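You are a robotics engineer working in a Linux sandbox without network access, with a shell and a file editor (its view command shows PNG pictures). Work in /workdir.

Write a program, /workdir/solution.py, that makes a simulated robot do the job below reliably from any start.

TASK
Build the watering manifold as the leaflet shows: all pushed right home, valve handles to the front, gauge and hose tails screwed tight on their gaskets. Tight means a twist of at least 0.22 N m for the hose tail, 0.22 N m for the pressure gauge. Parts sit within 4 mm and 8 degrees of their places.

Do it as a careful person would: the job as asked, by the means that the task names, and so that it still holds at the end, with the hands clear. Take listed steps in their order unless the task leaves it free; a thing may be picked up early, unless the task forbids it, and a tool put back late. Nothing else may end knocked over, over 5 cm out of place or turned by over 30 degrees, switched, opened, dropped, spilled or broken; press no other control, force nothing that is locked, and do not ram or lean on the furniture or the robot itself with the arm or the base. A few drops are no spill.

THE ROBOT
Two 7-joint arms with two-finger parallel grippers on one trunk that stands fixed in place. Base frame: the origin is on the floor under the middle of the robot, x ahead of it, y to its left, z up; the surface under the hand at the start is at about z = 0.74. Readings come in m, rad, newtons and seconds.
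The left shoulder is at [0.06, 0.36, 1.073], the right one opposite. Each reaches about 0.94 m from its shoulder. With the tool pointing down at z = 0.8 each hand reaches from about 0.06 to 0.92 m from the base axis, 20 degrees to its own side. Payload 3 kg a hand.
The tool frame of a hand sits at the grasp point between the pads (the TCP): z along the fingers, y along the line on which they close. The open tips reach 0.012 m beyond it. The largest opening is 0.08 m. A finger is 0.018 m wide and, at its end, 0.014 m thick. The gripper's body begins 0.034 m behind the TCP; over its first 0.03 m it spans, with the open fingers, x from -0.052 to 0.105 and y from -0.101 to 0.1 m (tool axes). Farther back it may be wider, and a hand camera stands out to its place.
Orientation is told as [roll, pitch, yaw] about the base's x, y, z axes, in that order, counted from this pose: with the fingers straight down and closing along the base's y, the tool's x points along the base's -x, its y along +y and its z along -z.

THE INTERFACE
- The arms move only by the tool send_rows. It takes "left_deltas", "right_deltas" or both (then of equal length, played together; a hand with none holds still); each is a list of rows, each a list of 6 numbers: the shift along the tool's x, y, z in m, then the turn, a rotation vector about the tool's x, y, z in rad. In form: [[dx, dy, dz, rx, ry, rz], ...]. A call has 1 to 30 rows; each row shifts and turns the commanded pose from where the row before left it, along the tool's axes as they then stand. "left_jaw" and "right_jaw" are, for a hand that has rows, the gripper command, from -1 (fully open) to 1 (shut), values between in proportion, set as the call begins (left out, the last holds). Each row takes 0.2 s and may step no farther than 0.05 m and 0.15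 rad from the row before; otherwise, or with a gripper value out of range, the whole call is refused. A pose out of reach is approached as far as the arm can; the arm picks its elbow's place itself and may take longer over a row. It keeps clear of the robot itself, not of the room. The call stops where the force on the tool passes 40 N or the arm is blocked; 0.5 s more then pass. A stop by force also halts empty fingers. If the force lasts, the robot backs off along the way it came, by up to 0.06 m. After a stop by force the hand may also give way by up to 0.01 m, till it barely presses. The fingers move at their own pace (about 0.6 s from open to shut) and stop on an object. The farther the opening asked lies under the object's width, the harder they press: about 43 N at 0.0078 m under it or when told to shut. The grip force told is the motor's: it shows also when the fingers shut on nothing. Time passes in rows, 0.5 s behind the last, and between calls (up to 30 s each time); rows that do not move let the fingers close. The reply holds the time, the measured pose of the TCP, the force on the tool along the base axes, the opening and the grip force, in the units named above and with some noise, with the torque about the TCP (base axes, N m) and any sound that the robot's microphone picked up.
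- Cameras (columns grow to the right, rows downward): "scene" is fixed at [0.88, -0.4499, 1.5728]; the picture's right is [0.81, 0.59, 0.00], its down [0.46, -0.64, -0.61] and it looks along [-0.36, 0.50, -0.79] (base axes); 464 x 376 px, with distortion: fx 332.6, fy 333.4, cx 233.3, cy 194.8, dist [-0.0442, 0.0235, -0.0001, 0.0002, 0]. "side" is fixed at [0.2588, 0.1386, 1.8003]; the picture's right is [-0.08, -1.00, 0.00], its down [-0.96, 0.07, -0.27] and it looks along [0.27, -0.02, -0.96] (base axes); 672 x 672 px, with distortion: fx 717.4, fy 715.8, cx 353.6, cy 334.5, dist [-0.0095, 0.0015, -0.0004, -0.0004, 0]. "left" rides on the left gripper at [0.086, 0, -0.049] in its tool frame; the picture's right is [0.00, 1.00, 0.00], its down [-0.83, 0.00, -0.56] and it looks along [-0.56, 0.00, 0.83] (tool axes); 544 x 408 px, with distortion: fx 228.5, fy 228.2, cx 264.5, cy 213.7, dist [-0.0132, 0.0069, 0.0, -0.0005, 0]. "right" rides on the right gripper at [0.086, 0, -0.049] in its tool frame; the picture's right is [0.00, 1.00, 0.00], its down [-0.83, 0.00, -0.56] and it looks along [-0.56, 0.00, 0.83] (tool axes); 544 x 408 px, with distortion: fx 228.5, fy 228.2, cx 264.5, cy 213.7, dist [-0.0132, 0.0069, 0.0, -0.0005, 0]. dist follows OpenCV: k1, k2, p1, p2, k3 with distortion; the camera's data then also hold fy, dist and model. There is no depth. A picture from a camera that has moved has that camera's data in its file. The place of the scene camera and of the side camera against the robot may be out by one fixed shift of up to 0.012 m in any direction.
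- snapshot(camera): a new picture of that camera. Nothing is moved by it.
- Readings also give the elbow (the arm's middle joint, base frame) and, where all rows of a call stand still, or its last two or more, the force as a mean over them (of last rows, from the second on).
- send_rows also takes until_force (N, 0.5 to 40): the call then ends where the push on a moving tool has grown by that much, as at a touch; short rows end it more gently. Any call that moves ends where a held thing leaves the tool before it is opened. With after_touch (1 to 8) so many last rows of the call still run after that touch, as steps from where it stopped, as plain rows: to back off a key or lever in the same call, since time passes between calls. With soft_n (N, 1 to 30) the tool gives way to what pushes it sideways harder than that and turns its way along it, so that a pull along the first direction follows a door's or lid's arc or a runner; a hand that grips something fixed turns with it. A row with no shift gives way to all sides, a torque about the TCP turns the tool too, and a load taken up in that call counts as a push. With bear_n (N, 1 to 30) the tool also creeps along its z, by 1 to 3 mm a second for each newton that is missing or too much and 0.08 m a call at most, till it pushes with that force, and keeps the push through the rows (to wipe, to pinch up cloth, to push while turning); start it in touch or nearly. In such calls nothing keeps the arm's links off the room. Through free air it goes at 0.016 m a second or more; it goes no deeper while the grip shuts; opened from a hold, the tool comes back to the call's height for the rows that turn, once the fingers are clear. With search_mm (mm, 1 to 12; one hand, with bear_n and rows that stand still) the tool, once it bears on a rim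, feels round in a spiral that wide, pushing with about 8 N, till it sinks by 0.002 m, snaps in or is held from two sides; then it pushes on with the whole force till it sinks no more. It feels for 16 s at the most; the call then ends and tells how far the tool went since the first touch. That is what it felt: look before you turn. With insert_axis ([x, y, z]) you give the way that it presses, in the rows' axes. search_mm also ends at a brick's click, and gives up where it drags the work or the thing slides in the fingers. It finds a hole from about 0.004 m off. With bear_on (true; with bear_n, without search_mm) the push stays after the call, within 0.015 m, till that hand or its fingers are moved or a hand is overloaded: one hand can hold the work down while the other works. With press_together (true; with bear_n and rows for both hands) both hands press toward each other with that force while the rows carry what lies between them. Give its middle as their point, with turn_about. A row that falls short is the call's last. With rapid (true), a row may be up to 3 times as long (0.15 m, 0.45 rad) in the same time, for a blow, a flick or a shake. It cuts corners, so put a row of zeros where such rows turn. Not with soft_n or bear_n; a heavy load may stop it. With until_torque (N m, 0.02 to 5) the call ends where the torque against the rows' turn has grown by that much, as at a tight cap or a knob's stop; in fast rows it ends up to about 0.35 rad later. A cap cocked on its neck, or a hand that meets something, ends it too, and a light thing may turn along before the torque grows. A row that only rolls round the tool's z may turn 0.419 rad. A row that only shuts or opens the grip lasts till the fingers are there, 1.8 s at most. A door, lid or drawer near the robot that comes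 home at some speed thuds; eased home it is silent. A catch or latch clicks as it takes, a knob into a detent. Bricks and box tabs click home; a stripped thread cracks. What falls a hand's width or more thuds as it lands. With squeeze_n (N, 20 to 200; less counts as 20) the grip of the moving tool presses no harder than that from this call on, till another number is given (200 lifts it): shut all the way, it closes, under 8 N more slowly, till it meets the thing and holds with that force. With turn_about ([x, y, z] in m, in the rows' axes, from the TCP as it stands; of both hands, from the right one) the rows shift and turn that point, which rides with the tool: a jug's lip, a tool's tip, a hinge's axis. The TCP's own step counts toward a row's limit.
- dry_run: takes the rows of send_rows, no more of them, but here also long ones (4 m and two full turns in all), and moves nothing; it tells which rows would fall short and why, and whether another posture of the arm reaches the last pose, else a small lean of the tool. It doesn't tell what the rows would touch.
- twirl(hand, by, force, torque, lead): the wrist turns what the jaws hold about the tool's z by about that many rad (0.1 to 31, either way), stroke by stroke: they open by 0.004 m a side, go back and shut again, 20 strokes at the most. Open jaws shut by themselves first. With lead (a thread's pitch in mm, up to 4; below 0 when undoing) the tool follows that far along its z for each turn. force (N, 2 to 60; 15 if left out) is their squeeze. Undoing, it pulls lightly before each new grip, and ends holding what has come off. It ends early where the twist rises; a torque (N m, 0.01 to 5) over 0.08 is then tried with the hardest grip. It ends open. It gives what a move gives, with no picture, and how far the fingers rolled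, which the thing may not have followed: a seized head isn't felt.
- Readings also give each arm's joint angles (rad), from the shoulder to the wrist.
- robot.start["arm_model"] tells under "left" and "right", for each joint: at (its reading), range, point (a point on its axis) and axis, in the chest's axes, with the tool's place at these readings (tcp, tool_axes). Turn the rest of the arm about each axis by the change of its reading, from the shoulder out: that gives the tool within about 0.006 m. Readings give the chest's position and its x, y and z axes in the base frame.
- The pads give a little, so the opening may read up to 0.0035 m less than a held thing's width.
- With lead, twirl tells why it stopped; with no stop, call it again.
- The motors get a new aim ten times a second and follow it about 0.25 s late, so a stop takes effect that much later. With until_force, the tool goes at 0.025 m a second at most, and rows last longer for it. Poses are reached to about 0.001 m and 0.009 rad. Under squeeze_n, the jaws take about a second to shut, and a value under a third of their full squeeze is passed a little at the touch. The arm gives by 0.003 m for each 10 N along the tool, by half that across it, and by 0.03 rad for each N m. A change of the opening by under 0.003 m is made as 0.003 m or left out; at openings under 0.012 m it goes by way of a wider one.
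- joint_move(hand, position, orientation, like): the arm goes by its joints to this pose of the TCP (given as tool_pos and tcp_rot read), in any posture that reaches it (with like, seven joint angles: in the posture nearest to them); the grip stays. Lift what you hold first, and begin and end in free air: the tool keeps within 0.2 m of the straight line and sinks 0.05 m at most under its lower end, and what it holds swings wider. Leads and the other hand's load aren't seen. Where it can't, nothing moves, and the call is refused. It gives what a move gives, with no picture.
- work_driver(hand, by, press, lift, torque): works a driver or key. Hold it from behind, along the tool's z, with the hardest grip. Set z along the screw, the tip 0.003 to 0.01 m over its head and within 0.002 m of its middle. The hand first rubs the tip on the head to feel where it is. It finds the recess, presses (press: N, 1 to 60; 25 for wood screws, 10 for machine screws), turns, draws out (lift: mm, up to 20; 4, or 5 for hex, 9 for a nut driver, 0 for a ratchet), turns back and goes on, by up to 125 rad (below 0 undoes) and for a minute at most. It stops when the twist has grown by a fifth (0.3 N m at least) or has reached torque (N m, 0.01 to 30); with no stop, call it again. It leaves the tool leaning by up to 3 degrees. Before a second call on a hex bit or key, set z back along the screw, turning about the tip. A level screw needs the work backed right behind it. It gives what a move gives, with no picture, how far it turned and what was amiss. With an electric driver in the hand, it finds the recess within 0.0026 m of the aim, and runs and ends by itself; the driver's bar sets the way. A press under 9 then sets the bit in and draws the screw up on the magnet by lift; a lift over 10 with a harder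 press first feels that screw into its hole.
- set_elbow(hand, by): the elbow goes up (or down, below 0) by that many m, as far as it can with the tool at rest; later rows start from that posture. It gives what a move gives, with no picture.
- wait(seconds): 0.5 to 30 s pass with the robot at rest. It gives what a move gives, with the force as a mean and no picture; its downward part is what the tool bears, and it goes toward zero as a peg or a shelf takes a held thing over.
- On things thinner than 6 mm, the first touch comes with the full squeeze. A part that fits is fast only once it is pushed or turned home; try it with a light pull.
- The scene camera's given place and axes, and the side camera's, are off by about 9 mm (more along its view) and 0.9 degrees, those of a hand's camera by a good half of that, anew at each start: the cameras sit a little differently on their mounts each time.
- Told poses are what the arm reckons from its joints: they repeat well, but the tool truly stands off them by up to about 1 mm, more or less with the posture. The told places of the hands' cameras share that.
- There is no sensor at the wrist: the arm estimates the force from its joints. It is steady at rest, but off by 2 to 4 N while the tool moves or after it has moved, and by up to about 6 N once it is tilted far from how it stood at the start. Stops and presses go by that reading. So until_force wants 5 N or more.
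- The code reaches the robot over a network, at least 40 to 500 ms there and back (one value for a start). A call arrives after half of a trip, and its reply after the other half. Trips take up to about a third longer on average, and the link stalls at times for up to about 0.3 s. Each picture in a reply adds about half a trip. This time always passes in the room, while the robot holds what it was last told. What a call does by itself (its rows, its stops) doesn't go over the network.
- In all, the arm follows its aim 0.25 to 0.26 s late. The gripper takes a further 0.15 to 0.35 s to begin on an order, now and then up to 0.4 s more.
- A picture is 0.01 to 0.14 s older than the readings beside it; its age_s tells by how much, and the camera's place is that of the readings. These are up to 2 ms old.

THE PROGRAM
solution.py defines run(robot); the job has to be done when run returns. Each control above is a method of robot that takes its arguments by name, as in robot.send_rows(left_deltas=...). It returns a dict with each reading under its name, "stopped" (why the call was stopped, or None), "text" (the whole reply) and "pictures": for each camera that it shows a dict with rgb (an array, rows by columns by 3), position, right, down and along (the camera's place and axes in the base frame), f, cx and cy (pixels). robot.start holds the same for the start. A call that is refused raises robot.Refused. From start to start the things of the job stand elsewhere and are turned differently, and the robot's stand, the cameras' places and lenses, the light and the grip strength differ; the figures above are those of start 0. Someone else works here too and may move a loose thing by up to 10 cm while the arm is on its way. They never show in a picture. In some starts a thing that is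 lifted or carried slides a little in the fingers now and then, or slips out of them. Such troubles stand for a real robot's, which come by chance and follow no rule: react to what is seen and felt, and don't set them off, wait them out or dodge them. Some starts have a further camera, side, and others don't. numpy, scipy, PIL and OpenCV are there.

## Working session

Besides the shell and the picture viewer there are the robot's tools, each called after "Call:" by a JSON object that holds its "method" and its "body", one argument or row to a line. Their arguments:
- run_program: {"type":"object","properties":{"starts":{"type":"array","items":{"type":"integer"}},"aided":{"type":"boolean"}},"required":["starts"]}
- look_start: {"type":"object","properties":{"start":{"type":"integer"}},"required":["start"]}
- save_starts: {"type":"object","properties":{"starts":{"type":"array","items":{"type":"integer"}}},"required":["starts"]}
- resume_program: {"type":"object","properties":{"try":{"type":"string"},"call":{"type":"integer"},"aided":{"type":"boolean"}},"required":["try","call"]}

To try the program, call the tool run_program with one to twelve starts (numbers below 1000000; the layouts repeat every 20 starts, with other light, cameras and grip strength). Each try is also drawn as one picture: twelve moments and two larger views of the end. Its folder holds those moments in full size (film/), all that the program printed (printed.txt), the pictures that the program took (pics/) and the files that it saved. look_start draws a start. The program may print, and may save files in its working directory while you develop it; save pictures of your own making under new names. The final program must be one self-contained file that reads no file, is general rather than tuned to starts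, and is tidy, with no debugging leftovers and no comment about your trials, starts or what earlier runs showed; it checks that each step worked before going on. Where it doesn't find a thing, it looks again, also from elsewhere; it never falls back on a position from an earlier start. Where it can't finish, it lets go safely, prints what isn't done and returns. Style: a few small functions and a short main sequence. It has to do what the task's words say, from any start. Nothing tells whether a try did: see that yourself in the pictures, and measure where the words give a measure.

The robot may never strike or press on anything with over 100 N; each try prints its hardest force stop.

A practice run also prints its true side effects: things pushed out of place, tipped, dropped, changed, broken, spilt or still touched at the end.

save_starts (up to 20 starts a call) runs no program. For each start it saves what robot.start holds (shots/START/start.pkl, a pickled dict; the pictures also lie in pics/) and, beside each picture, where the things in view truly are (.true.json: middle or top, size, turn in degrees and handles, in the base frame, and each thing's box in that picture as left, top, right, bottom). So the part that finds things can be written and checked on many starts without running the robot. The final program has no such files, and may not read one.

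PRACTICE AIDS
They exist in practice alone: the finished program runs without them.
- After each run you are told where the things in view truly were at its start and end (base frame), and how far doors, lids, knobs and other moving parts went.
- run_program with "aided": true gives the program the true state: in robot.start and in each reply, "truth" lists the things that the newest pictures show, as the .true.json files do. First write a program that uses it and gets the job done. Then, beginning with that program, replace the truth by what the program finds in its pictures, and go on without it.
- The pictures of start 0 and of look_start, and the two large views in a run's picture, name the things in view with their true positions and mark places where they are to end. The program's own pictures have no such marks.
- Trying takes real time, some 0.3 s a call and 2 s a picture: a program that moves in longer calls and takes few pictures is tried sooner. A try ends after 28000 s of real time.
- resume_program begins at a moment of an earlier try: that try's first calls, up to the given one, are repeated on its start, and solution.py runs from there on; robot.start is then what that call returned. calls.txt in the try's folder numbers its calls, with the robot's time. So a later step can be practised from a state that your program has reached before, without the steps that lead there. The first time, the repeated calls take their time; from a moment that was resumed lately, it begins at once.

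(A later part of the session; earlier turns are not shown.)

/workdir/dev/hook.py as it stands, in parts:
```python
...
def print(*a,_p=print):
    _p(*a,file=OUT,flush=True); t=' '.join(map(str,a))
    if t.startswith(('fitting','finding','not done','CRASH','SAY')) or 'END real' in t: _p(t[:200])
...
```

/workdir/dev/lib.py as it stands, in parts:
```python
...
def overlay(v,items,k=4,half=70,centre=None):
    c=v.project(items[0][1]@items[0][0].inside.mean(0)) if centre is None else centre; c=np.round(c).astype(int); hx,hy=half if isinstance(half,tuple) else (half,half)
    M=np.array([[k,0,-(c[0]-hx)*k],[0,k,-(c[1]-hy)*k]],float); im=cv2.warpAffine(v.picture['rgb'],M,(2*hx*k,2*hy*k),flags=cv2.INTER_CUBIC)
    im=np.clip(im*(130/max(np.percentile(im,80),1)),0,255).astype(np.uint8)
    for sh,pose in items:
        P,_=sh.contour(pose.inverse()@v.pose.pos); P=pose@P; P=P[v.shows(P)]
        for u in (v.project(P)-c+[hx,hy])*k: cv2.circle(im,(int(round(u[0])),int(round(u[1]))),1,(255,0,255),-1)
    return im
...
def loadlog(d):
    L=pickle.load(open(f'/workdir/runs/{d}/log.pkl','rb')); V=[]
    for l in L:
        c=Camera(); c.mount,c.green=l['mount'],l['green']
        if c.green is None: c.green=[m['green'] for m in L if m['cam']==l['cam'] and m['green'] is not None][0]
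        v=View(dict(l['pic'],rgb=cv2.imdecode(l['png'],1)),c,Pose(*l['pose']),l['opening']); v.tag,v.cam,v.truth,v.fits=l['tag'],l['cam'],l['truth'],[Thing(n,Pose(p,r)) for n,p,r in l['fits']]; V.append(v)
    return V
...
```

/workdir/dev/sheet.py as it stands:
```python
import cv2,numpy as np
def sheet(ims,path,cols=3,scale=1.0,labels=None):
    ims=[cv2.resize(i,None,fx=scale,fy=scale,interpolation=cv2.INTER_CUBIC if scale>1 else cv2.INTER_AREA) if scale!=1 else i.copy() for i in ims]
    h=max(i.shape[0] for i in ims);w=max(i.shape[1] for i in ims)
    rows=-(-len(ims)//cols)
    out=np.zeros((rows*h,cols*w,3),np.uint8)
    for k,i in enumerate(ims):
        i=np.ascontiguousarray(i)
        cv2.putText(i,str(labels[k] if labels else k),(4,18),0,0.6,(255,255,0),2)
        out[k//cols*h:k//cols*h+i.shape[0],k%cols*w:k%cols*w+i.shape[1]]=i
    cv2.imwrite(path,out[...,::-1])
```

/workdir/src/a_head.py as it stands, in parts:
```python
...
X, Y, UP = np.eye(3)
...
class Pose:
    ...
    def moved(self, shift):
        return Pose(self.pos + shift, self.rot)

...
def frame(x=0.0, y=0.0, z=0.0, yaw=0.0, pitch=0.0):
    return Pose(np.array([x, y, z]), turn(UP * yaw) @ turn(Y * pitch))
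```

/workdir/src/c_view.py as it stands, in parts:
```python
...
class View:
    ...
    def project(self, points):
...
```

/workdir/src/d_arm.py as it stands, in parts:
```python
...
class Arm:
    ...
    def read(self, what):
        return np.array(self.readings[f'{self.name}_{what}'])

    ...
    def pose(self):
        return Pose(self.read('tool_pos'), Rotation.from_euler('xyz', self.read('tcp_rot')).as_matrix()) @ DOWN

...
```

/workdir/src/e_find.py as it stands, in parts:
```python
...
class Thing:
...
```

Call:
{"method": "run_program", "body": {
  "starts": [0,9,11,7],
  "aided": true
}}

```text
start 0: the program ran to its end; ended at 1080 s after 902 calls; force stops 0; side effects: none; picture: runs/042_start0/film.png
truly, at the start (base frame, m): white riser middle [0.524, 0.283, 0.775], turned 79.0 degrees; red outlet valve middle [0.756, 0.37, 0.778], turned -83.0 degrees; black gasket middle [0.516, 0.181, 0.761], turned -94.0 degrees; white riser middle [0.669, 0.391, 0.775], turned -35.0 degrees; blue outlet valve middle [0.533, 0.436, 0.778], turned -83.0 degrees; black gasket middle [0.512, 0.116, 0.761], turned -94.0 degrees; white riser middle [0.672, 0.279, 0.775], turned 74.0 degrees; yellow outlet valve middle [0.404, 0.283, 0.778], turned -81.0 degrees; black gasket middle [0.507, 0.051, 0.761], turned -94.0 degrees; white riser middle [0.492, 0.377, 0.775], turned -22.0 degrees; threaded adaptor middle [0.702, -0.305, 0.765], turned -90.0 degrees; black gasket middle [0.502, -0.014, 0.761], turned -94.0 degrees; grey stop end middle [0.461, -0.094, 0.754], turned 76.0 degrees; hose tail middle [0.392, 0.045, 0.761], turned -66.0 degrees; hose tail middle [0.528, -0.115, 0.761], turned -66.0 degrees; hose tail middle [0.396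, -0.062, 0.761], turned -96.0 degrees
truly, at the end (base frame, m): white riser middle [0.524, 0.284, 0.775], turned 80.0 degrees; red outlet valve middle [0.756, 0.37, 0.778], turned -83.0 degrees; black gasket middle [0.517, 0.182, 0.761], turned -97.0 degrees; white riser middle [0.669, 0.391, 0.775], turned -35.0 degrees; blue outlet valve middle [0.533, 0.436, 0.778], turned -83.0 degrees; black gasket middle [0.513, 0.116, 0.761], turned -95.0 degrees; white riser middle [0.672, 0.279, 0.775], turned 74.0 degrees; yellow outlet valve middle [0.404, 0.283, 0.778], turned -81.0 degrees; black gasket middle [0.507, 0.051, 0.761], turned -97.0 degrees; white riser middle [0.492, 0.377, 0.775], turned -22.0 degrees; threaded adaptor middle [0.702, -0.305, 0.765], turned -90.0 degrees; black gasket middle [0.503, -0.012, 0.761], turned -97.0 degrees; grey stop end middle [0.461, -0.094, 0.754], turned 76.0 degrees; hose tail middle [0.392, 0.045, 0.761], turned -66.0 degrees; hose tail middle [0.528, -0.115, 0.761], turned -66.0 degrees; hose tail middle [0.396, -0.062, 0.761], turned -96.0 degrees
d not get there: it fell short
SAY h9 dy0 off [1.  0.5] lat-0.2 F0.0 w33.5 [ 1.4 -0.4 19.7] [ 2.1  0.  19.5] t0 n5 3:4.2>4.4/0.1 -3:4.1>4.4/0.0 0:3.9>4.4/0.1 3:3.8>4.1/2.5
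SAY h3 dy0 off [0.8 0.6] lat-1.3 F1.8 w33.8 [0.4 0.2 2.2] [1.3 0.3 3.5] t0 n5 3:4.2>4.4/0.0 -3:4.1>4.4/0.1 0:3.9>4.4/0.1 3:3.8>4.1/2.3
SAY h6 dy-1 off [ 0.2 -0.1] lat-0.2 F1.1 w34.1 [-0.1 -0.  -0.6] [ 0.6 -0.4 -0.7] t0 n1 0:4.3>4.1/1.4
SAY h9 dy-2 off [-0.1  0.3] lat0.3 F0.7 w33.5 [1.3 0.4 2.8] [1.1 0.4 2.5] t0 n6 -3:4.1>4.1/0.2 0:3.9>4.1/0.0 3:3.8>4.4/0.1 -3:3.7>3.8/2.2
SAY h3 dy0 off [0.1 0.4] lat0.4 F0.1 w33.8 [ 0.2  0.7 19.8] [ 0.2  0.3 19.7] t0 n3 0:4.3>4.7/0.1 3:4.2>4.7/0.0 -3:4.1>4.1/2.0
SAY h6 dy-1 off [-0.3  0.1] lat1.0 F1.3 w33.8 [-0.2 -0.1 -0.1] [ 0.   0.7 -0.3] t1 n3 0:4.3>4.7/0.0 3:4.2>4.7/0.0 -3:4.1>3.8/1.1
SAY h9 dy0 off [0.9 0.9] lat-1.1 F0.1 w33.2 [ 0.7  0.8 19.8] [ 0.6  0.8 19.5] t0 n7 0:3.9>4.1/0.1 3:3.8>4.1/0.1 -3:3.7>4.1/0.0 0:3.6>3.8/2.8
SAY h3 dy0 off [0.5 0.7] lat-0.4 F0.8 w34.4 [0.5 0.5 0.1] [-0.   0.7 -0.2] t0 n10 0:3.9>4.1/0.0 3:3.8>4.1/0.1 -3:3.7>3.2/39.1 0:3.9>4.4/0.7
SAY h6 dy3 off [0.6 0.1] lat-1.2 F2.0 w33.8 [ 0.9 -0.   0.2] [ 1.3  0.7 -0. ] t0 n5 3:4.2>4.4/0.0 -3:4.1>4.4/0.6 0:3.9>4.4/0.1 3:3.8>3.8/1.9
SAY h9 dy0 off [ 0.7 -0.7] lat0.4 F0.6 w33.8 [1.  0.5 3.1] [0.4 0.1 3.8] t1 n2 0:4.3>4.7/0.0 3:4.2>4.1/1.5
SAY h3 dy-2 off [0.5 1. ] lat0.3 F0.6 w33.5 [1.7 0.4 2.4] [1.5 0.1 2.5] t1 n8 3:3.8>3.2/39.0 -3:4.0>4.4/0.3 0:3.9>4.4/0.5 3:3.8>4.1/3.1
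SAY h6 dy-2 off [1.1 0.2] lat-0.2 F0.9 w34.1 [ 1.   0.  -0.1] [ 1.5  0.4 -0.1] t0 n1 0:4.3>4.1/1.3
SAY h9 dy-2 off [ 0.3 -0.1] lat0.3 F0.8 w34.1 [0.3 0.7 1.6] [ 0.2  0.8 19.4] t0 n2 0:4.3>4.1/0.0 3:4.2>4.4/1.1
SAY h3 dy0 off [-0.3 -1. ] lat1.8 F2.0 w33.5 [ 1.4 -0.6  6.4] [ 1.  -0.7  7.7] t0 n6 -3:4.1>4.1/0.0 0:3.9>4.1/0.1 3:3.8>4.1/0.5 -3:3.7>3.8/2.2
SAY h6 dy0 off [-0.2 -0. ] lat-0.4 F1.8 w34.1 [ 0.7 -0.2 -0.3] [ 0.8  0.  -0.1] t0 n2 0:4.3>4.7/0.0 3:4.2>4.1/1.5
SAY h9 dy-2 off [-0.1  0.1] lat-1.6 F0.0 w33.2 [ 1.  -0.5 19.4] [ 0.9 -0.3 19.4] t0 n7 0:3.9>4.1/0.1 3:3.8>4.1/0.1 -3:3.7>4.1/0.0 0:3.6>3.8/2.2
SAY h3 dy2 off [ 0.7 -0.5] lat-2.5 F0.4 w34.4 [1.5 0.1 1.1] [ 1.6 -0.1  0.6] t0 n11 3:3.8>4.1/0.1 -3:3.7>4.1/4.4 0:3.9>3.2/38.7 3:4.1>4.4/0.8
SAY h6 dy0 off [ 0.2 -0.5] lat0.2 F1.1 w33.8 [-0.6 -0.5 -0.5] [ 0.1 -0.6 -0.5] t1 n6 -3:4.1>4.1/0.1 0:3.9>4.1/0.1 3:3.8>3.8/41.1 -3:4.0>3.8/0.9
SAY h9 dy0 off [-0.1 -1. ] lat0.1 F0.0 w33.8 [-0.5 -0.3 19.8] [-0.5 -0.2 19.8] t0 n2 0:4.3>4.7/0.1 3:4.2>4.1/1.0
1080 #902 END real 1014

start 9: the program ran to its end; ended at 1415 s after 901 calls; force stops 2, the hardest at 40 N; side effects: none; picture: runs/042_start9/film.png
truly, at the start (base frame, m): white riser middle [0.414, 0.254, 0.775], turned 121.0 degrees; red outlet valve middle [0.769, 0.279, 0.778], turned -11.0 degrees; black gasket middle [0.55, 0.134, 0.761], turned -86.0 degrees; white riser middle [0.807, 0.143, 0.775], turned -34.0 degrees; blue outlet valve middle [0.658, 0.263, 0.778], turned -79.0 degrees; black gasket middle [0.555, 0.07, 0.761], turned -86.0 degrees; white riser middle [0.483, -0.121, 0.775], turned 133.0 degrees; yellow outlet valve middle [0.553, 0.228, 0.778], turned -75.0 degrees; black gasket middle [0.56, 0.005, 0.761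], turned -86.0 degrees; white riser middle [0.756, 0.069, 0.775], turned 116.0 degrees; threaded adaptor middle [0.521, -0.218, 0.765], turned -87.0 degrees; black gasket middle [0.565, -0.06, 0.761], turned -86.0 degrees; grey stop end middle [0.754, -0.097, 0.754], turned -64.0 degrees; hose tail middle [0.572, -0.152, 0.761], turned -129.0 degrees; hose tail middle [0.418, -0.068, 0.761], turned -90.0 degrees; hose tail middle [0.535, -0.294, 0.761], turned -127.0 degrees
truly, at the end (base frame, m): white riser middle [0.414, 0.254, 0.775], turned 121.0 degrees; red outlet valve middle [0.769, 0.279, 0.778], turned -11.0 degrees; black gasket middle [0.553, 0.139, 0.761], turned -87.0 degrees; white riser middle [0.807, 0.143, 0.775], turned -34.0 degrees; blue outlet valve middle [0.658, 0.263, 0.778], turned -79.0 degrees; black gasket middle [0.557, 0.075, 0.761], turned -80.0 degrees; white riser middle [0.483, -0.121, 0.775], turned 133.0 degrees; yellow outlet valve middle [0.552, 0.231, 0.778], turned -73.0 degrees; black gasket middle [0.563, 0.011, 0.761], turned -86.0 degrees; white riser middle [0.756, 0.069, 0.775], turned 116.0 degrees; black gasket middle [0.568, -0.054, 0.761], turned -86.0 degrees; grey stop end middle [0.754, -0.097, 0.754], turned -64.0 degrees; hose tail middle [0.572, -0.152, 0.761], turned -129.0 degrees; hose tail middle [0.418, -0.068, 0.761], turned -90.0 degrees; pressure gauge middle [0.638, -0.27, 0.762], turned -7.0 degrees; four-peg bobbin strip middle [0.56, 0.042, 0.751], turned -86.0 degrees
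h9 dy-2 off [0.9 0.5] lat1.1 F1.2 w33.7 [ 0.2 -0.3  0.2] [ 0.4 -0.8  0.5] t0 n6 -3:4.1>4.3/0.0 0:3.9>4.3/0.1 3:3.8>4.3/0.1 -3:3.7>3.8/1.9
SAY h3 dy0 off [1.4 0.1] lat-0.0 F0.1 w33.3 [ 1.7 -0.2 19.5] [ 1.4 -0.9 19.6] t0 n11 3:3.8>4.2/0.2 -3:3.7>3.2/33.6 0:3.9>4.3/0.2 3:3.7>4.0/2.5
SAY h6 dy-1 off [ 0.8 -0.4] lat-0.2 F1.4 w34.3 [ 0.9 -0.2 -0.3] [ 0.5 -0.3 -0.4] t0 n5 3:4.2>4.3/0.1 -3:4.1>4.3/0.1 0:3.9>4.3/0.1 3:3.8>4.3/1.4
SAY h9 dy-3 off [0.7 0.4] lat-0.2 F1.1 w33.7 [ 0.3 -0.4  1.5] [ 0.1 -0.3  1.4] t0 n5 3:4.2>4.3/0.2 -3:4.1>4.3/0.1 0:3.9>4.3/0.1 3:3.8>4.3/3.1
SAY h3 dy-5 off [ 1.  -0.6] lat0.0 F0.9 w33.8 [0.8 0.1 6.6] [ 1.8 -0.2  5.9] t4 n2 0:4.3>4.7/0.0 3:4.2>4.7/2.9
SAY h6 dy-1 off [0.5 0.5] lat1.3 F0.7 w33.3 [0.6 0.1 4.9] [ 1.4 -0.7 18.8] t0 n8 3:3.8>4.3/0.0 -3:3.7>4.2/3.3 0:3.9>4.3/0.2 3:3.8>4.2/2.9
SAY h9 dy-3 off [1.2 0.4] lat0.2 F1.4 w33.7 [1.3 0.3 1.8] [ 0.5 -1.   1.5] t0 n5 3:4.2>4.3/0.3 -3:4.1>4.3/0.1 0:3.9>4.3/0.1 3:3.8>4.2/2.8
SAY h3 dy0 off [ 0.9 -0.9] lat-1.6 F1.2 w33.8 [1.3 0.4 0.5] [1.4 0.2 0.2] t0 n9 -3:4.0>4.3/0.4 0:3.9>3.3/33.3 3:4.1>4.5/0.5 -3:4.0>4.0/2.3
SAY h6 dy-1 off [-0.4 -0.8] lat-1.1 F1.8 w33.8 [-0.2 -0.7 -0.3] [-0.5  0.1 -0.1] t0 n6 -3:4.1>4.2/0.1 0:3.9>4.2/0.2 3:3.8>4.3/0.5 -3:3.7>3.8/1.9
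SAY h9 dy0 off [ 1.2 -1. ] lat-0.6 F1.0 w34.2 [ 1.3  0.3 -0.2] [1.7 0.  0.4] t1 n2 0:4.3>4.8/0.1 3:4.2>4.2/1.2
SAY h3 dy-1 off [ 0.1 -0.4] lat1.0 F2.1 w33.5 [ 0.  -0.4  3. ] [-0.2 -0.7  4.3] t1 n5 3:4.2>4.3/0.1 -3:4.1>4.3/0.1 0:3.9>4.3/0.3 3:3.8>4.2/3.0
SAY h6 dy0 off [-1.3  1.6] lat0.0 F0.1 w33.7 [-1.1 -1.1 20. ] [-1.4  0.1 19.7] t0 n2 0:4.3>4.7/0.6 3:4.2>4.2/1.2
SAY h9 dy0 off [ 0.3 -1.5] lat0.3 F0.1 w33.7 [ 0.5 -0.4 19.7] [ 0.3 -0.5 19.7] t0 n2 0:4.3>4.7/0.0 3:4.2>4.2/1.1
SAY h3 dy0 off [ 1.9 -0.7] lat0.0 F0.4 w33.8 [1.3 0.3 1.4] [ 1.4 -0.6  2. ] t1 n2 0:4.3>4.7/0.1 3:4.2>4.0/1.1
SAY h6 dy-1 off [ 0.6 -0.1] lat-0.7 F0.8 w34.3 [ 1.7  0.4 -0.1] [1.9 0.2 0.5] t0 n1 0:4.3>4.3/0.8
SAY h9 dy-4 off [ 0.1 -0.9] lat0.6 F0.1 w33.5 [ 0.6 -1.1 19.5] [ 1.  -1.3 19.5] t0 n4 0:4.3>4.3/0.3 3:4.2>4.5/0.6 -3:4.1>4.5/0.1 0:3.9>4.3/3.2
SAY h3 dy4 off [ 0.7 -1.6] lat-0.0 F0.4 w33.7 [0.8 0.1 1.1] [1.1 0.  0.9] t1 n4 0:4.3>4.5/0.0 3:4.2>4.5/0.2 -3:4.1>4.5/0.1 0:3.9>4.0/1.5
SAY h6 dy2 off [-0.1 -0.7] lat-0.4 F1.6 w33.5 [-0.8 -0.1  0.1] [-0.8 -0.6  2.5] t1 n8 3:3.8>4.2/0.2 -3:3.7>3.7/34.5 0:3.9>4.3/0.0 3:3.8>4.0/2.4
SAY h9 dy0 off [ 1. -1.] lat0.9 F0.8 w33.8 [ 1.3 -0.2  0.4] [ 1.  -0.3  0.1] t0 n3 0:4.3>4.5/0.2 3:4.2>4.7/0.4 -3:4.1>4.0/1.6
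1415 #901 END real 1317

start 11: the program ran to its end; ended at 1299 s after 935 calls; force stops 0; side effects: none; picture: runs/042_start11/film.png
truly, at the start (base frame, m): white riser middle [0.644, 0.507, 0.775], turned 143.0 degrees; red outlet valve middle [0.713, 0.335, 0.778], turned -74.0 degrees; black gasket middle [0.5, 0.184, 0.761], turned -89.0 degrees; white riser middle [0.522, 0.523, 0.775], turned 165.0 degrees; blue outlet valve middle [0.509, 0.429, 0.778], turned -18.0 degrees; black gasket middle [0.502, 0.119, 0.761], turned -89.0 degrees; white riser middle [0.679, 0.137, 0.775], turned -122.0 degrees; yellow outlet valve middle [0.408, 0.281, 0.778], turned -87.0 degrees; black gasket middle [0.503, 0.054, 0.761], turned -89.0 degrees; white riser middle [0.45, -0.099, 0.775], turned 156.0 degrees; threaded adaptor middle [0.46, -0.199, 0.765], turned 44.0 degrees; black gasket middle [0.505, -0.011, 0.761], turned -89.0 degrees; grey stop end middle [0.66, -0.239, 0.754], turned 148.0 degrees; hose tail middle [0.426, 0.09, 0.754], turned 21.0 degrees; hose tail middle [0.537, -0.087, 0.754], turned -2.0 degrees; hose tail middle [0.374, -0.056, 0.761], turned -127.0 degrees
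truly, at the end (base frame, m): white riser middle [0.644, 0.507, 0.775], turned 143.0 degrees; red outlet valve middle [0.713, 0.335, 0.778], turned -74.0 degrees; black gasket middle [0.502, 0.183, 0.761], turned -87.0 degrees; white riser middle [0.522, 0.523, 0.775], turned 165.0 degrees; blue outlet valve middle [0.509, 0.429, 0.778], turned -18.0 degrees; black gasket middle [0.504, 0.118, 0.761], turned -89.0 degrees; white riser middle [0.679, 0.137, 0.775], turned -122.0 degrees; yellow outlet valve middle [0.408, 0.281, 0.778], turned -87.0 degrees; black gasket middle [0.505, 0.053, 0.761], turned -89.0 degrees; white riser middle [0.442, -0.11, 0.775], turned 151.0 degrees; threaded adaptor middle [0.46, -0.199, 0.765], turned 44.0 degrees; black gasket middle [0.511, -0.013, 0.761], turned -92.0 degrees; grey stop end middle [0.66, -0.239, 0.754], turned 148.0 degrees; hose tail middle [0.426, 0.09, 0.754], turned 21.0 degrees; hose tail middle [0.537, -0.087, 0.754], turned -2.0 degrees; hose tail middle [0.374, -0.056, 0.761], turned -127.0 degrees
4.7/0.0 3:4.2>4.7/0.1 -3:4.1>4.3/2.3
SAY h9 dy1 off [-0.6  0. ] lat-0.0 F0.7 w33.5 [-0.4 -0.3  1.8] [ 0.  -0.4  1.6] t0 n6 -3:4.1>4.2/0.0 0:3.9>4.2/0.0 3:3.8>4.3/0.5 -3:3.7>3.8/1.5
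SAY h3 dy0 off [ 0.1 -1.1] lat0.6 F1.2 w33.8 [-0.1 -0.3 -0.2] [ 0.1 -0.8  0.7] t1 n2 0:4.3>4.7/0.0 3:4.2>4.2/1.2
SAY h6 dy-1 off [ 0.2 -1.4] lat-0.5 F0.1 w33.2 [ 0.1 -1.3 19.4] [ 0.2 -1.4 19.9] t0 n6 -3:4.1>4.2/0.0 0:3.9>4.2/0.1 3:3.8>4.2/0.4 -3:3.7>3.8/2.6
SAY h9 dy-4 off [-0.2 -1. ] lat-0.1 F0.0 w33.3 [-1.4 -0.6 19.4] [-1.4 -0.2 19.7] t0 n6 -3:4.1>4.3/0.0 0:3.9>4.3/0.0 3:3.8>4.3/0.1 -3:3.7>4.0/1.9
SAY h3 dy-1 off [-1.2 -0. ] lat0.2 F0.0 w33.3 [-0.4 -0.2 19.7] [-0.1 -0.1 20.4] t0 n8 3:3.8>4.3/3.7 -3:4.0>4.3/0.1 0:3.9>4.3/0.2 3:3.8>4.2/3.0
SAY h6 dy-2 off [-0.2 -0.3] lat-0.8 F1.0 w33.5 [ 0.3 -0.7  3.1] [-0.7 -1.1 18.9] t0 n4 0:4.3>4.3/0.0 3:4.2>4.5/0.5 -3:4.1>4.5/0.0 0:3.9>4.3/2.6
SAY h9 dy4 off [ 0.2 -1.3] lat0.2 F0.8 w33.7 [-0.1 -0.1  1.3] [0.1 0.  0.6] t0 n4 0:4.3>4.5/0.0 3:4.2>4.5/0.0 -3:4.1>4.5/0.0 0:3.9>3.8/1.5
SAY h3 dy0 off [ 0.9 -1.6] lat0.2 F1.1 w34.0 [ 0.9 -1.2 -0.3] [ 1.1 -0.4  0. ] t0 n2 0:4.3>4.7/0.1 3:4.2>4.2/1.6
SAY h6 dy-2 off [ 0.5 -0.9] lat-0.8 F0.4 w33.2 [ 0.7 -0.8 19.4] [ 0.  -1.4 19.9] t0 n6 -3:4.1>4.2/0.0 0:3.9>4.2/0.0 3:3.8>4.2/0.1 -3:3.7>4.2/3.2
SAY h9 dy-4 off [ 0.4 -0.7] lat-0.6 F0.6 w33.3 [ 1.3 -1.2  2.8] [ 1.7 -1.1 19.6] t0 n4 0:4.3>4.3/0.6 3:4.2>4.3/0.5 -3:4.1>4.3/0.0 0:3.9>4.3/3.1
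SAY h3 dy8 off [ 1.9 -1.1] lat0.2 F0.8 w34.7 [ 1.3 -1.1 -0.1] [ 1.4 -0.2  0.9] t0 n1 0:4.3>4.7/0.8
SAY h6 dy8 off [0.2 0. ] lat-0.1 F1.2 w34.2 [ 1.2 -0.5 -0.2] [ 1.3 -0.3 -0.5] t1 n2 0:4.3>4.7/0.0 3:4.2>4.2/1.2
SAY h9 dy0 off [-0.6  0.6] lat0.9 F0.7 w33.5 [0.2 0.1 1.1] [ 0.4 -0.1  1.5] t1 n6 -3:4.1>4.3/0.3 0:3.9>4.3/0.0 3:3.8>4.3/0.0 -3:3.7>3.8/2.0
SAY h3 dy0 off [1.3 0.7] lat-1.4 F1.1 w33.7 [0.4 0.7 6.5] [-0.   0.5  5.8] t0 n6 -3:4.1>4.2/0.4 0:3.9>4.2/0.1 3:3.8>4.2/0.1 -3:3.7>4.2/2.9
SAY h6 dy2 off [1.  0.4] lat-0.4 F0.6 w34.2 [ 1.5 -0.2  0.5] [ 2.3  0.2 -0. ] t0 n4 0:4.3>4.8/0.2 3:4.2>3.8/0.4 -3:4.1>3.8/0.1 0:3.9>4.2/0.6
SAY h9 dy0 off [1.1 0.9] lat0.9 F1.2 w34.3 [1.  0.  0.8] [ 1.3 -0.3  0.1] t0 n3 0:4.3>4.0/0.6 3:4.2>4.0/0.0 -3:4.1>4.3/1.1
SAY h3 dy3 off [0.9 0.2] lat0.3 F0.5 w34.3 [ 1.3 -0.   8. ] [ 1.9 -0.2  7.7] t1 n1 0:4.3>4.7/1.3
SAY h6 dy7 off [1.8 0.9] lat-0.3 F1.1 w34.8 [ 2.1 -0.  -1.6] [ 2.7 -0.5 -1.5] t7 n1 0:4.3>4.8/1.1
SAY h9 dy10 off [-2.7  0.6] lat0.4 F0.1 w34.5 [-3.9 -0.7 19.4] [-4.4 -0.5 19.5] t12 n2 0:4.3>5.5/5.3 3:4.5>5.0/2.6
1299 #935 END real 1233

start 7: the program ran to its end; ended at 1331 s after 946 calls; force stops 0; side effects: none; picture: runs/042_start7/film.png
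truly, at the start (base frame, m): white riser middle [0.566, 0.416, 0.775], turned 162.0 degrees; red outlet valve middle [0.694, 0.272, 0.778], turned -115.0 degrees; black gasket middle [0.466, 0.057, 0.761], turned -91.0 degrees; white riser middle [0.627, -0.05, 0.775], turned 130.0 degrees; blue outlet valve middle [0.404, 0.348, 0.778], turned 175.0 degrees; black gasket middle [0.465, -0.008, 0.761], turned -91.0 degrees; white riser middle [0.32, -0.287, 0.775], turned 3.0 degrees; yellow outlet valve middle [0.442, 0.15, 0.778], turned 49.0 degrees; black gasket middle [0.464, -0.073, 0.761], turned -91.0 degrees; white riser middle [0.391, -0.105, 0.775], turned 99.0 degrees; threaded adaptor middle [0.544, -0.368, 0.765], turned -50.0 degrees; black gasket middle [0.462, -0.138, 0.761], turned -91.0 degrees; grey stop end middle [0.696, 0.044, 0.754], turned -178.0 degrees; hose tail middle [0.39, -0.039, 0.761], turned -105.0 degrees; hose tail middle [0.31, -0.069, 0.754], turned -144.0 degrees; hose tail middle [0.396, -0.153, 0.761], turned -90.0 degrees
truly, at the end (base frame, m): white riser middle [0.566, 0.416, 0.775], turned 162.0 degrees; red outlet valve middle [0.694, 0.272, 0.778], turned -115.0 degrees; black gasket middle [0.466, 0.065, 0.761], turned -89.0 degrees; white riser middle [0.627, -0.05, 0.775], turned 130.0 degrees; blue outlet valve middle [0.404, 0.348, 0.778], turned 175.0 degrees; black gasket middle [0.466, 0.002, 0.761], turned -85.0 degrees; white riser middle [0.32, -0.287, 0.775], turned 3.0 degrees; yellow outlet valve middle [0.428, 0.177, 0.778], turned 43.0 degrees; black gasket middle [0.465, -0.062, 0.761], turned -90.0 degrees; white riser middle [0.391, -0.105, 0.775], turned 99.0 degrees; threaded adaptor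 middle [0.544, -0.368, 0.765], turned -50.0 degrees; black gasket middle [0.464, -0.128, 0.761], turned -92.0 degrees; grey stop end middle [0.696, 0.044, 0.754], turned -178.0 degrees; hose tail middle [0.39, -0.039, 0.761], turned -105.0 degrees; hose tail middle [0.31, -0.069, 0.754], turned -144.0 degrees; hose tail middle [0.342, -0.136, 0.761], turned -87.0 degrees
3>4.5/0.2 3:4.2>4.5/0.0 -3:4.1>4.5/0.0 0:3.9>4.0/2.0
SAY h3 dy0 off [ 0.1 -1.3] lat-0.1 F0.7 w34.3 [-0.  -0.2 -0.3] [ 0.1 -0.  -0.1] t0 n2 0:4.3>4.0/0.1 3:4.2>4.3/1.0
SAY h6 dy-2 off [ 0.6 -0.8] lat0.5 F1.1 w33.8 [ 1.1 -0.2  1.4] [ 1.4 -0.3  1.8] t0 n7 0:3.9>4.3/0.0 3:3.8>3.5/38.5 -3:4.0>4.5/0.0 0:3.9>4.3/3.1
SAY h9 dy-3 off [-0.  -0.1] lat0.1 F1.1 w34.3 [ 0.5 -0.1  0.4] [-0.   0.4  0.7] t0 n1 0:4.3>4.3/1.2
SAY h3 dy-3 off [ 0.5 -1.4] lat-0.3 F0.6 w33.5 [0.1 0.3 1.7] [0.4 0.1 1.9] t1 n6 -3:4.1>4.3/0.0 0:3.9>4.3/0.1 3:3.8>4.3/0.2 -3:3.7>4.0/2.6
SAY trouble the right hand did not get there: it fell short
SAY h6 dy0 off [-0.4 -0.5] lat0.3 F0.0 w33.5 [ 0.4  0.3 19.6] [-0.2  0.6 20. ] t0 n5 3:4.2>4.5/0.1 -3:4.1>4.5/0.1 0:3.9>4.5/0.0 3:3.8>4.0/2.9
SAY h9 dy2 off [ 0.4 -0.5] lat1.5 F1.0 w34.5 [ 0.2 -0.4 -0.3] [ 0.2 -0.3 -0.2] t0 n8 3:3.8>4.5/4.2 -3:4.0>4.5/0.1 0:3.9>4.3/3.3 3:4.1>4.5/1.1
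SAY h3 dy0 off [ 1.5 -0.4] lat0.3 F1.1 w33.8 [ 1.  -0.4 -0.7] [ 0.7  0.  -0.9] t0 n4 0:4.3>4.5/0.0 3:4.2>4.5/0.0 -3:4.1>4.5/0.1 0:3.9>3.8/1.1
SAY h6 dy0 off [-0.2 -0.2] lat-0.4 F1.8 w34.0 [ 0.2 -0.1 -0.2] [-0.4 -0.  -0.2] t1 n2 0:4.3>4.8/0.1 3:4.2>4.0/1.5
SAY h9 dy-1 off [ 0.9 -0.6] lat-0.2 F0.1 w33.3 [ 0.  -0.4 19.6] [-0.   0.1 19.9] t0 n6 -3:4.1>4.3/0.4 0:3.9>4.3/0.1 3:3.8>4.3/0.2 -3:3.7>3.8/1.8
SAY h3 dy-2 off [ 0.5 -1. ] lat-1.0 F0.0 w33.5 [ 1.  -0.6 19.5] [ 1.4 -0.4 19.7] t0 n4 0:4.3>4.3/0.1 3:4.2>4.5/0.5 -3:4.1>4.5/0.1 0:3.9>4.3/2.8
SAY h6 dy1 off [ 1.  -1.3] lat0.4 F1.3 w33.8 [ 1.3 -0.1  0.3] [ 0.7 -0.6 -0.2] t0 n4 0:4.3>4.5/0.1 3:4.2>4.5/0.0 -3:4.1>4.5/0.1 0:3.9>3.8/0.8
SAY h9 dy1 off [ 0.1 -0.1] lat-1.2 F1.2 w34.0 [ 0.3 -0.1 -0.3] [ 0.3 -0.2  0.3] t0 n2 0:4.3>4.8/0.0 3:4.2>4.0/1.1
SAY h3 dy0 off [ 1.  -1.2] lat0.4 F1.2 w34.3 [ 1.7 -0.1  1.5] [ 0.9 -0.   1.7] t0 n2 0:4.3>4.8/0.0 3:4.2>4.0/1.4
SAY h6 dy-2 off [-0.2 -1.1] lat0.7 F0.9 w33.8 [-1.1 -0.4 -0.4] [-0.5  0.3  0.1] t1 n6 -3:4.1>4.5/0.0 0:3.9>3.5/38.1 3:4.1>4.5/0.1 -3:4.0>3.8/0.8
SAY h9 dy0 off [ 0.8 -0.4] lat-0.6 F0.9 w34.0 [ 0.4 -0.3  0.6] [ 0.8 -0.2  1.2] t1 n2 0:4.3>4.8/0.0 3:4.2>4.0/1.5
SAY h3 dy0 off [-0.3 -1. ] lat-1.6 F0.1 w33.3 [ 1.1 -0.8 19.4] [ 0.8 -0.7 19.8] t0 n7 0:3.9>4.0/0.6 3:3.8>4.3/0.2 -3:3.7>4.3/0.0 0:3.6>4.0/2.9
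SAY h6 dy0 off [ 2.1 -0.7] lat0.0 F1.1 w33.5 [ 0.5 -0.7  1.6] [1.  0.2 1.8] t2 n6 -3:4.1>4.3/0.1 0:3.9>4.3/0.1 3:3.8>4.3/0.3 -3:3.7>4.0/2.5
SAY h9 dy0 off [ 1.1 -0.3] lat-0.2 F0.8 w33.8 [ 1.4 -0.4  0. ] [1.8 0.2 0.9] t0 n3 0:4.3>4.5/0.1 3:4.2>4.5/0.1 -3:4.1>4.0/1.9
1331 #946 END real 1338
```

```bash
cd /workdir; cat > /tmp/an.py <<'E'
import re,glob,numpy as np,sys
R=[]
for f in sorted(glob.glob(sys.argv[1])):
    for l in open(f):
        m=re.match(r'SAY h(\d+) dy(-?\d+) off \[(.*?)\] lat(\S+) F(\S+) w(\S+) \[(.*?)\] \[(.*?)\] t(\d+) n(\d+) .*?(-?\d+):(\S+)>(\S+)/(\S+)$',l.strip())
        if m:
            g=m.groups(); R.append(dict(h=int(g[0]),dy=int(g[1]),off=np.array(g[2].split(),float),F1=float(g[4]),w1=float(g[5]),z1=float(g[6].split()[2]),z2=float(g[7].split()[2]),j=int(g[10]),cmd=float(g[11]),w0=float(g[12]),F0=float(g[13]),s=f.split('/')[1][-2:]))
for r in sorted(R,key=lambda r:r['F0']): print('F0 %.1f h%d cmd %.1f w0 %.1f w1 %.1f F1 %.1f dy %+d j %+d offy %+.1f  z %.1f %.1f %s'%(r['F0'],r['h'],r['cmd'],r['w0'],r['w1']-30,r['F1'],r['dy'],r['j'],r['off'][1],r['z1'],r['z2'],'XXX' if r['z2']>10 else 'x' if r['z2']>1.2 else ''))
E
python /tmp/an.py 'runs/042_*/full.txt'
```

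```text
F0 0.6 h6 cmd 3.9 w0 4.2 w1 4.2 F1 0.6 dy +2 j +0 offy +0.4  z 0.5 -0.0 
F0 0.6 h6 cmd 4.1 w0 4.5 w1 4.5 F1 0.7 dy -1 j +3 offy -0.6  z -0.3 -0.2 
F0 0.7 h3 cmd 3.9 w0 4.4 w1 4.4 F1 0.8 dy +0 j +0 offy +0.7  z 0.1 -0.2 
F0 0.8 h3 cmd 4.1 w0 4.4 w1 4.4 F1 0.4 dy +2 j +3 offy -0.5  z 1.1 0.6 
F0 0.8 h3 cmd 4.3 w0 4.7 w1 4.7 F1 0.8 dy +8 j +0 offy -1.1  z -0.1 0.9 
F0 0.8 h6 cmd 3.9 w0 3.8 w1 3.8 F1 1.3 dy +1 j +0 offy -1.3  z 0.3 -0.2 
F0 0.8 h6 cmd 4.0 w0 3.8 w1 3.8 F1 0.9 dy -2 j -3 offy -1.1  z -0.4 0.1 
F0 0.8 h6 cmd 4.3 w0 4.3 w1 4.3 F1 0.8 dy -1 j +0 offy -0.1  z -0.1 0.5 
F0 0.9 h6 cmd 4.0 w0 3.8 w1 3.8 F1 1.1 dy +0 j -3 offy -0.5  z -0.5 -0.5 
F0 1.0 h9 cmd 4.2 w0 4.1 w1 3.8 F1 0.0 dy +0 j +3 offy -1.0  z 19.8 19.8 XXX
F0 1.0 h9 cmd 4.1 w0 4.3 w1 4.3 F1 0.7 dy +2 j -3 offy +0.4  z -0.4 0.1 
F0 1.0 h3 cmd 4.2 w0 4.3 w1 4.3 F1 0.7 dy +0 j +3 offy -1.3  z -0.3 -0.1 
F0 1.1 h6 cmd 4.1 w0 3.8 w1 3.8 F1 1.3 dy -1 j -3 offy +0.1  z -0.1 -0.3 
F0 1.1 h9 cmd 4.2 w0 4.4 w1 4.1 F1 0.8 dy -2 j +3 offy -0.1  z 1.6 19.4 XXX
F0 1.1 h9 cmd 4.1 w0 4.3 w1 4.3 F1 1.2 dy +0 j -3 offy +0.9  z 0.8 0.1 
F0 1.1 h6 cmd 4.3 w0 4.8 w1 4.8 F1 1.1 dy +7 j +0 offy +0.9  z -1.6 -1.5 
F0 1.1 h9 cmd 3.9 w0 3.8 w1 3.8 F1 0.9 dy +0 j +0 offy +0.1  z -0.5 -0.3 
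F0 1.1 h9 cmd 4.1 w0 4.5 w1 4.5 F1 1.0 dy +2 j +3 offy -0.5  z -0.3 -0.2 
F0 1.1 h3 cmd 3.9 w0 3.8 w1 3.8 F1 1.1 dy +0 j +0 offy -0.4  z -0.7 -0.9 
F0 1.1 h9 cmd 4.2 w0 4.0 w1 4.0 F1 1.2 dy +1 j +3 offy -0.1  z -0.3 0.3 
F0 1.1 h9 cmd 4.2 w0 4.2 w1 3.7 F1 0.1 dy +0 j +3 offy -1.5  z 19.7 19.7 XXX
F0 1.1 h3 cmd 4.2 w0 4.0 w1 3.8 F1 0.4 dy +0 j +3 offy -0.7  z 1.4 2.0 x
F0 1.2 h3 cmd 4.2 w0 4.2 w1 3.8 F1 1.2 dy +0 j +3 offy -1.1  z -0.2 0.7 
F0 1.2 h6 cmd 4.2 w0 4.2 w1 4.2 F1 1.2 dy +8 j +3 offy +0.0  z -0.2 -0.5 
F0 1.2 h9 cmd 4.3 w0 4.3 w1 4.3 F1 1.1 dy -3 j +0 offy -0.1  z 0.4 0.7 
F0 1.2 h9 cmd 4.2 w0 4.2 w1 4.2 F1 1.0 dy +0 j +3 offy -1.0  z -0.2 0.4 
F0 1.2 h6 cmd 4.2 w0 4.2 w1 3.7 F1 0.1 dy +0 j +3 offy +1.6  z 20.0 19.7 XXX
F0 1.3 h6 cmd 4.3 w0 4.1 w1 4.1 F1 0.9 dy -2 j +0 offy +0.2  z -0.1 -0.1 
F0 1.3 h3 cmd 4.3 w0 4.7 w1 4.3 F1 0.5 dy +3 j +0 offy +0.2  z 8.0 7.7 x
F0 1.4 h6 cmd 4.3 w0 4.1 w1 4.1 F1 1.1 dy -1 j +0 offy -0.1  z -0.6 -0.7 
F0 1.4 h3 cmd 4.2 w0 4.0 w1 4.0 F1 1.0 dy +0 j +3 offy -1.3  z 0.6 0.9 
F0 1.4 h3 cmd 4.2 w0 4.0 w1 4.3 F1 1.2 dy +0 j +3 offy -1.2  z 1.5 1.7 x
F0 1.4 h6 cmd 3.8 w0 4.3 w1 4.3 F1 1.4 dy -1 j +3 offy -0.4  z -0.3 -0.4 
F0 1.5 h9 cmd 4.2 w0 4.1 w1 3.8 F1 0.6 dy +0 j +3 offy -0.7  z 3.1 3.8 x
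F0 1.5 h6 cmd 4.2 w0 4.1 w1 4.1 F1 1.8 dy +0 j +3 offy -0.0  z -0.3 -0.1 
F0 1.5 h9 cmd 3.7 w0 3.8 w1 3.5 F1 0.7 dy +1 j -3 offy +0.0  z 1.8 1.6 x
F0 1.5 h9 cmd 3.9 w0 3.8 w1 3.7 F1 0.8 dy +4 j +0 offy -1.3  z 1.3 0.6 
F0 1.5 h6 cmd 4.2 w0 4.0 w1 4.0 F1 1.8 dy +0 j +3 offy -0.2  z -0.2 -0.2 
F0 1.5 h9 cmd 4.2 w0 4.0 w1 4.0 F1 0.9 dy +0 j +3 offy -0.4  z 0.6 1.2 
F0 1.5 h3 cmd 3.9 w0 4.0 w1 3.7 F1 0.4 dy +4 j +0 offy -1.6  z 1.1 0.9 
F0 1.6 h3 cmd 4.2 w0 4.2 w1 4.0 F1 1.1 dy +0 j +3 offy -1.6  z -0.3 0.0 
F0 1.6 h9 cmd 4.1 w0 4.0 w1 3.8 F1 0.8 dy +0 j -3 offy -1.0  z 0.4 0.1 
F0 1.8 h9 cmd 3.7 w0 3.8 w1 3.3 F1 0.1 dy -1 j -3 offy -0.6  z 19.6 19.9 XXX
F0 1.9 h6 cmd 3.8 w0 3.8 w1 3.8 F1 2.0 dy +3 j +3 offy +0.1  z 0.2 -0.0 
F0 1.9 h6 cmd 4.1 w0 4.2 w1 4.2 F1 1.6 dy +0 j -3 offy -0.2  z -0.2 0.1 
F0 1.9 h9 cmd 3.7 w0 4.0 w1 3.3 F1 0.0 dy -4 j -3 offy -1.0  z 19.4 19.7 XXX
F0 1.9 h9 cmd 4.1 w0 4.0 w1 3.8 F1 0.8 dy +0 j -3 offy -0.3  z 0.0 0.9 
F0 1.9 h9 cmd 3.7 w0 3.8 w1 3.7 F1 1.2 dy -2 j -3 offy +0.5  z 0.2 0.5 
F0 1.9 h6 cmd 3.7 w0 3.8 w1 3.8 F1 1.8 dy -1 j -3 offy -0.8  z -0.3 -0.1 
F0 2.0 h3 cmd 4.1 w0 4.1 w1 3.8 F1 0.1 dy +0 j -3 offy +0.4  z 19.8 19.7 XXX
F0 2.0 h3 cmd 3.6 w0 3.7 w1 3.5 F1 1.2 dy +0 j +0 offy -0.2  z 0.8 1.0 
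F0 2.0 h9 cmd 3.7 w0 3.8 w1 3.5 F1 0.7 dy +0 j -3 offy +0.6  z 1.1 1.5 x
F0 2.0 h9 cmd 3.9 w0 4.0 w1 3.8 F1 1.2 dy -4 j +0 offy +0.3  z 0.5 0.5 
F0 2.2 h9 cmd 3.7 w0 3.8 w1 3.5 F1 0.7 dy -2 j -3 offy +0.3  z 2.8 2.5 x
F0 2.2 h3 cmd 3.7 w0 3.8 w1 3.5 F1 2.0 dy +0 j -3 offy -1.0  z 6.4 7.7 x
F0 2.2 h9 cmd 3.6 w0 3.8 w1 3.2 F1 0.0 dy -2 j +0 offy +0.1  z 19.4 19.4 XXX
F0 2.2 h6 cmd 3.7 w0 3.8 w1 3.5 F1 1.2 dy +0 j +3 offy -0.2  z 2.1 4.2 x
F0 2.2 h6 cmd 4.0 w0 4.0 w1 4.0 F1 1.6 dy +0 j -3 offy -0.8  z 0.2 -0.4 
F0 2.3 h6 cmd 3.9 w0 3.8 w1 3.5 F1 0.6 dy +0 j +0 offy +1.0  z 5.0 5.8 x
F0 2.3 h3 cmd 3.8 w0 4.1 w1 3.8 F1 1.8 dy +0 j +3 offy +0.6  z 2.2 3.5 x
F0 2.3 h6 cmd 4.1 w0 4.3 w1 3.8 F1 1.7 dy +1 j -3 offy -0.2  z 1.5 1.7 x
F0 2.3 h3 cmd 4.0 w0 4.0 w1 3.8 F1 1.2 dy +0 j -3 offy -0.9  z 0.5 0.2 
F0 2.4 h9 cmd 3.8 w0 4.1 w1 3.5 F1 0.1 dy +0 j +3 offy -0.0  z 20.1 19.6 XXX
F0 2.4 h3 cmd 3.8 w0 4.1 w1 3.5 F1 2.4 dy +2 j +3 offy +1.0  z 3.7 19.8 XXX
F0 2.4 h6 cmd 3.8 w0 4.0 w1 3.5 F1 1.6 dy +2 j +3 offy -0.7  z 0.1 2.5 x
F0 2.5 h9 cmd 3.8 w0 4.1 w1 3.5 F1 0.0 dy +0 j +3 offy +0.5  z 19.7 19.5 XXX
F0 2.5 h6 cmd 3.7 w0 4.0 w1 3.5 F1 1.1 dy +0 j -3 offy -0.7  z 1.6 1.8 x
F0 2.5 h3 cmd 3.7 w0 4.0 w1 3.3 F1 0.1 dy +0 j +3 offy +0.1  z 19.5 19.6 XXX
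F0 2.6 h6 cmd 3.7 w0 3.8 w1 3.2 F1 0.1 dy -1 j -3 offy -1.4  z 19.4 19.9 XXX
F0 2.6 h6 cmd 3.9 w0 4.3 w1 3.5 F1 1.0 dy -2 j +0 offy -0.3  z 3.1 18.9 XXX
F0 2.6 h9 cmd 4.5 w0 5.0 w1 4.5 F1 0.1 dy +10 j +3 offy +0.6  z 19.4 19.5 XXX
F0 2.6 h3 cmd 3.7 w0 4.0 w1 3.5 F1 0.6 dy -3 j -3 offy -1.4  z 1.7 1.9 x
F0 2.8 h9 cmd 3.6 w0 3.8 w1 3.2 F1 0.1 dy +0 j +0 offy +0.9  z 19.8 19.5 XXX
F0 2.8 h3 cmd 4.0 w0 4.7 w1 3.7 F1 0.0 dy +4 j -3 offy +0.2  z 19.5 20.0 XXX
F0 2.8 h3 cmd 3.9 w0 4.3 w1 3.5 F1 0.0 dy -2 j +0 offy -1.0  z 19.5 19.7 XXX
F0 2.8 h9 cmd 3.8 w0 4.2 w1 3.7 F1 1.4 dy -3 j +3 offy +0.4  z 1.8 1.5 x
F0 2.9 h3 cmd 3.7 w0 4.2 w1 3.7 F1 1.1 dy +0 j -3 offy +0.7  z 6.5 5.8 x
F0 2.9 h6 cmd 3.8 w0 4.0 w1 3.5 F1 0.0 dy +0 j +3 offy -0.5  z 19.6 20.0 XXX
F0 2.9 h3 cmd 3.6 w0 4.0 w1 3.3 F1 0.1 dy +0 j +0 offy -1.0  z 19.4 19.8 XXX
F0 2.9 h3 cmd 4.2 w0 4.7 w1 3.8 F1 0.9 dy -5 j +3 offy -0.6  z 6.6 5.9 x
F0 2.9 h6 cmd 3.8 w0 4.2 w1 3.3 F1 0.7 dy -1 j +3 offy +0.5  z 4.9 18.8 XXX
F0 3.0 h3 cmd 3.8 w0 4.2 w1 3.3 F1 0.0 dy -1 j +3 offy -0.0  z 19.7 20.4 XXX
F0 3.0 h3 cmd 3.8 w0 4.2 w1 3.5 F1 2.1 dy -1 j +3 offy -0.4  z 3.0 4.3 x
F0 3.1 h3 cmd 3.8 w0 4.1 w1 3.5 F1 0.6 dy -2 j +3 offy +1.0  z 2.4 2.5 x
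F0 3.1 h9 cmd 3.9 w0 4.3 w1 3.3 F1 0.6 dy -4 j +0 offy -0.7  z 2.8 19.6 XXX
F0 3.1 h6 cmd 3.9 w0 4.3 w1 3.8 F1 1.1 dy -2 j +0 offy -0.8  z 1.4 1.8 x
F0 3.1 h9 cmd 3.8 w0 4.3 w1 3.7 F1 1.1 dy -3 j +3 offy +0.4  z 1.5 1.4 x
F0 3.2 h6 cmd 3.7 w0 4.2 w1 3.2 F1 0.4 dy -2 j -3 offy -0.9  z 19.4 19.9 XXX
F0 3.2 h9 cmd 3.7 w0 4.2 w1 3.2 F1 0.0 dy -1 j -3 offy -0.4  z 19.8 19.8 XXX
F0 3.2 h9 cmd 3.9 w0 4.3 w1 3.5 F1 0.1 dy -4 j +0 offy -0.9  z 19.5 19.5 XXX
```

```bash
cd /workdir; cat > /tmp/an2.py <<'E'
import re,glob,numpy as np,collections
C=collections.defaultdict(lambda:[0,0,0,0,0])
for f in sorted(glob.glob('runs/042_*/full.txt')):
    L=open(f).read().split('\n')
    for a,b in zip(L,L[1:]):
        if b.startswith('   all'):
            dy=int(re.search(r'dy(-?\d+)',a)[1])
            for j,c,w,F in re.findall(r'(-?\d+):(\S+)>(\S+)/(\S+)',b):
                F=float(F); k=0 if F<0.35 else 1 if F<0.6 else 2 if F<1.6 else 3 if F<10 else 4
                C[('mis',min(abs(dy+int(j))//2*2,6))][k]+=1; C[('cmd',float(c))][k]+=1
for k in sorted(C): print(k,C[k])
E
python /tmp/an2.py
```

```text
('cmd', 3.6) [0, 0, 0, 5, 0]
('cmd', 3.7) [5, 0, 1, 22, 6]
('cmd', 3.8) [26, 5, 2, 15, 6]
('cmd', 3.9) [50, 3, 9, 9, 3]
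('cmd', 4.0) [5, 1, 2, 3, 0]
('cmd', 4.1) [52, 5, 7, 5, 1]
('cmd', 4.2) [43, 18, 19, 2, 0]
('cmd', 4.3) [77, 3, 10, 1, 0]
('cmd', 4.5) [0, 0, 0, 1, 0]
('mis', 0) [108, 8, 15, 11, 5]
('mis', 2) [100, 19, 24, 32, 11]
('mis', 4) [38, 7, 8, 15, 0]
('mis', 6) [12, 1, 3, 5, 0]
```

```bash
cd /workdir; cat > /tmp/a.py <<'E'
import sys; sys.path.insert(0,'/workdir/dev')
from lib import *
V=loadlog('041_start11'); print([(i,v.tag) for i,v in enumerate(V)][124:142])
t=Thing('gasket',frame(0.559,-0.057,0.742))
ims=[overlay(v,[(t.shape,t.pose)],k=4,half=35) for v in V[127:137]]
V6=loadlog('041_start6'); print([(i,v.tag) for i,v in enumerate(V6)][20:36])
g=Thing('gasket',frame(0.50,0.11,0.76))
ims+=[overlay(v,[(g.shape,g.pose.moved(UP*5))],k=4,half=35,centre=v.project(g.pose.pos)) for v in V6[23:33]]
im=np.vstack([np.hstack(ims[k:k+5]) for k in range(0,20,5)]); cv2.imwrite('v/a.png',im[...,::-1])
E
python /tmp/a.py
```

```text
[(124, 'take'), (125, 'present'), (126, 'feel_for_gasket'), (127, 'look_from'), (128, 'look_from'), (129, 'look_from'), (130, 'look_from'), (131, 'look_from'), (132, 'look_from'), (133, 'look_from'), (134, 'look_from'), (135, 'look_from'), (136, 'look_from'), (137, 'feel_for_gasket'), (138, 'look_from'), (139, 'look_from'), (140, 'look_from'), (141, 'look_from')]
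[(20, 'take'), (21, 'take'), (22, 'look_from'), (23, 'look_from'), (24, 'look_from'), (25, 'look_from'), (26, 'look_from'), (27, 'look_from'), (28, 'look_from'), (29, 'look_from'), (30, 'look_from'), (31, 'look_from'), (32, 'look_from'), (33, 'look_from'), (34, 'take'), (35, 'take')]
```

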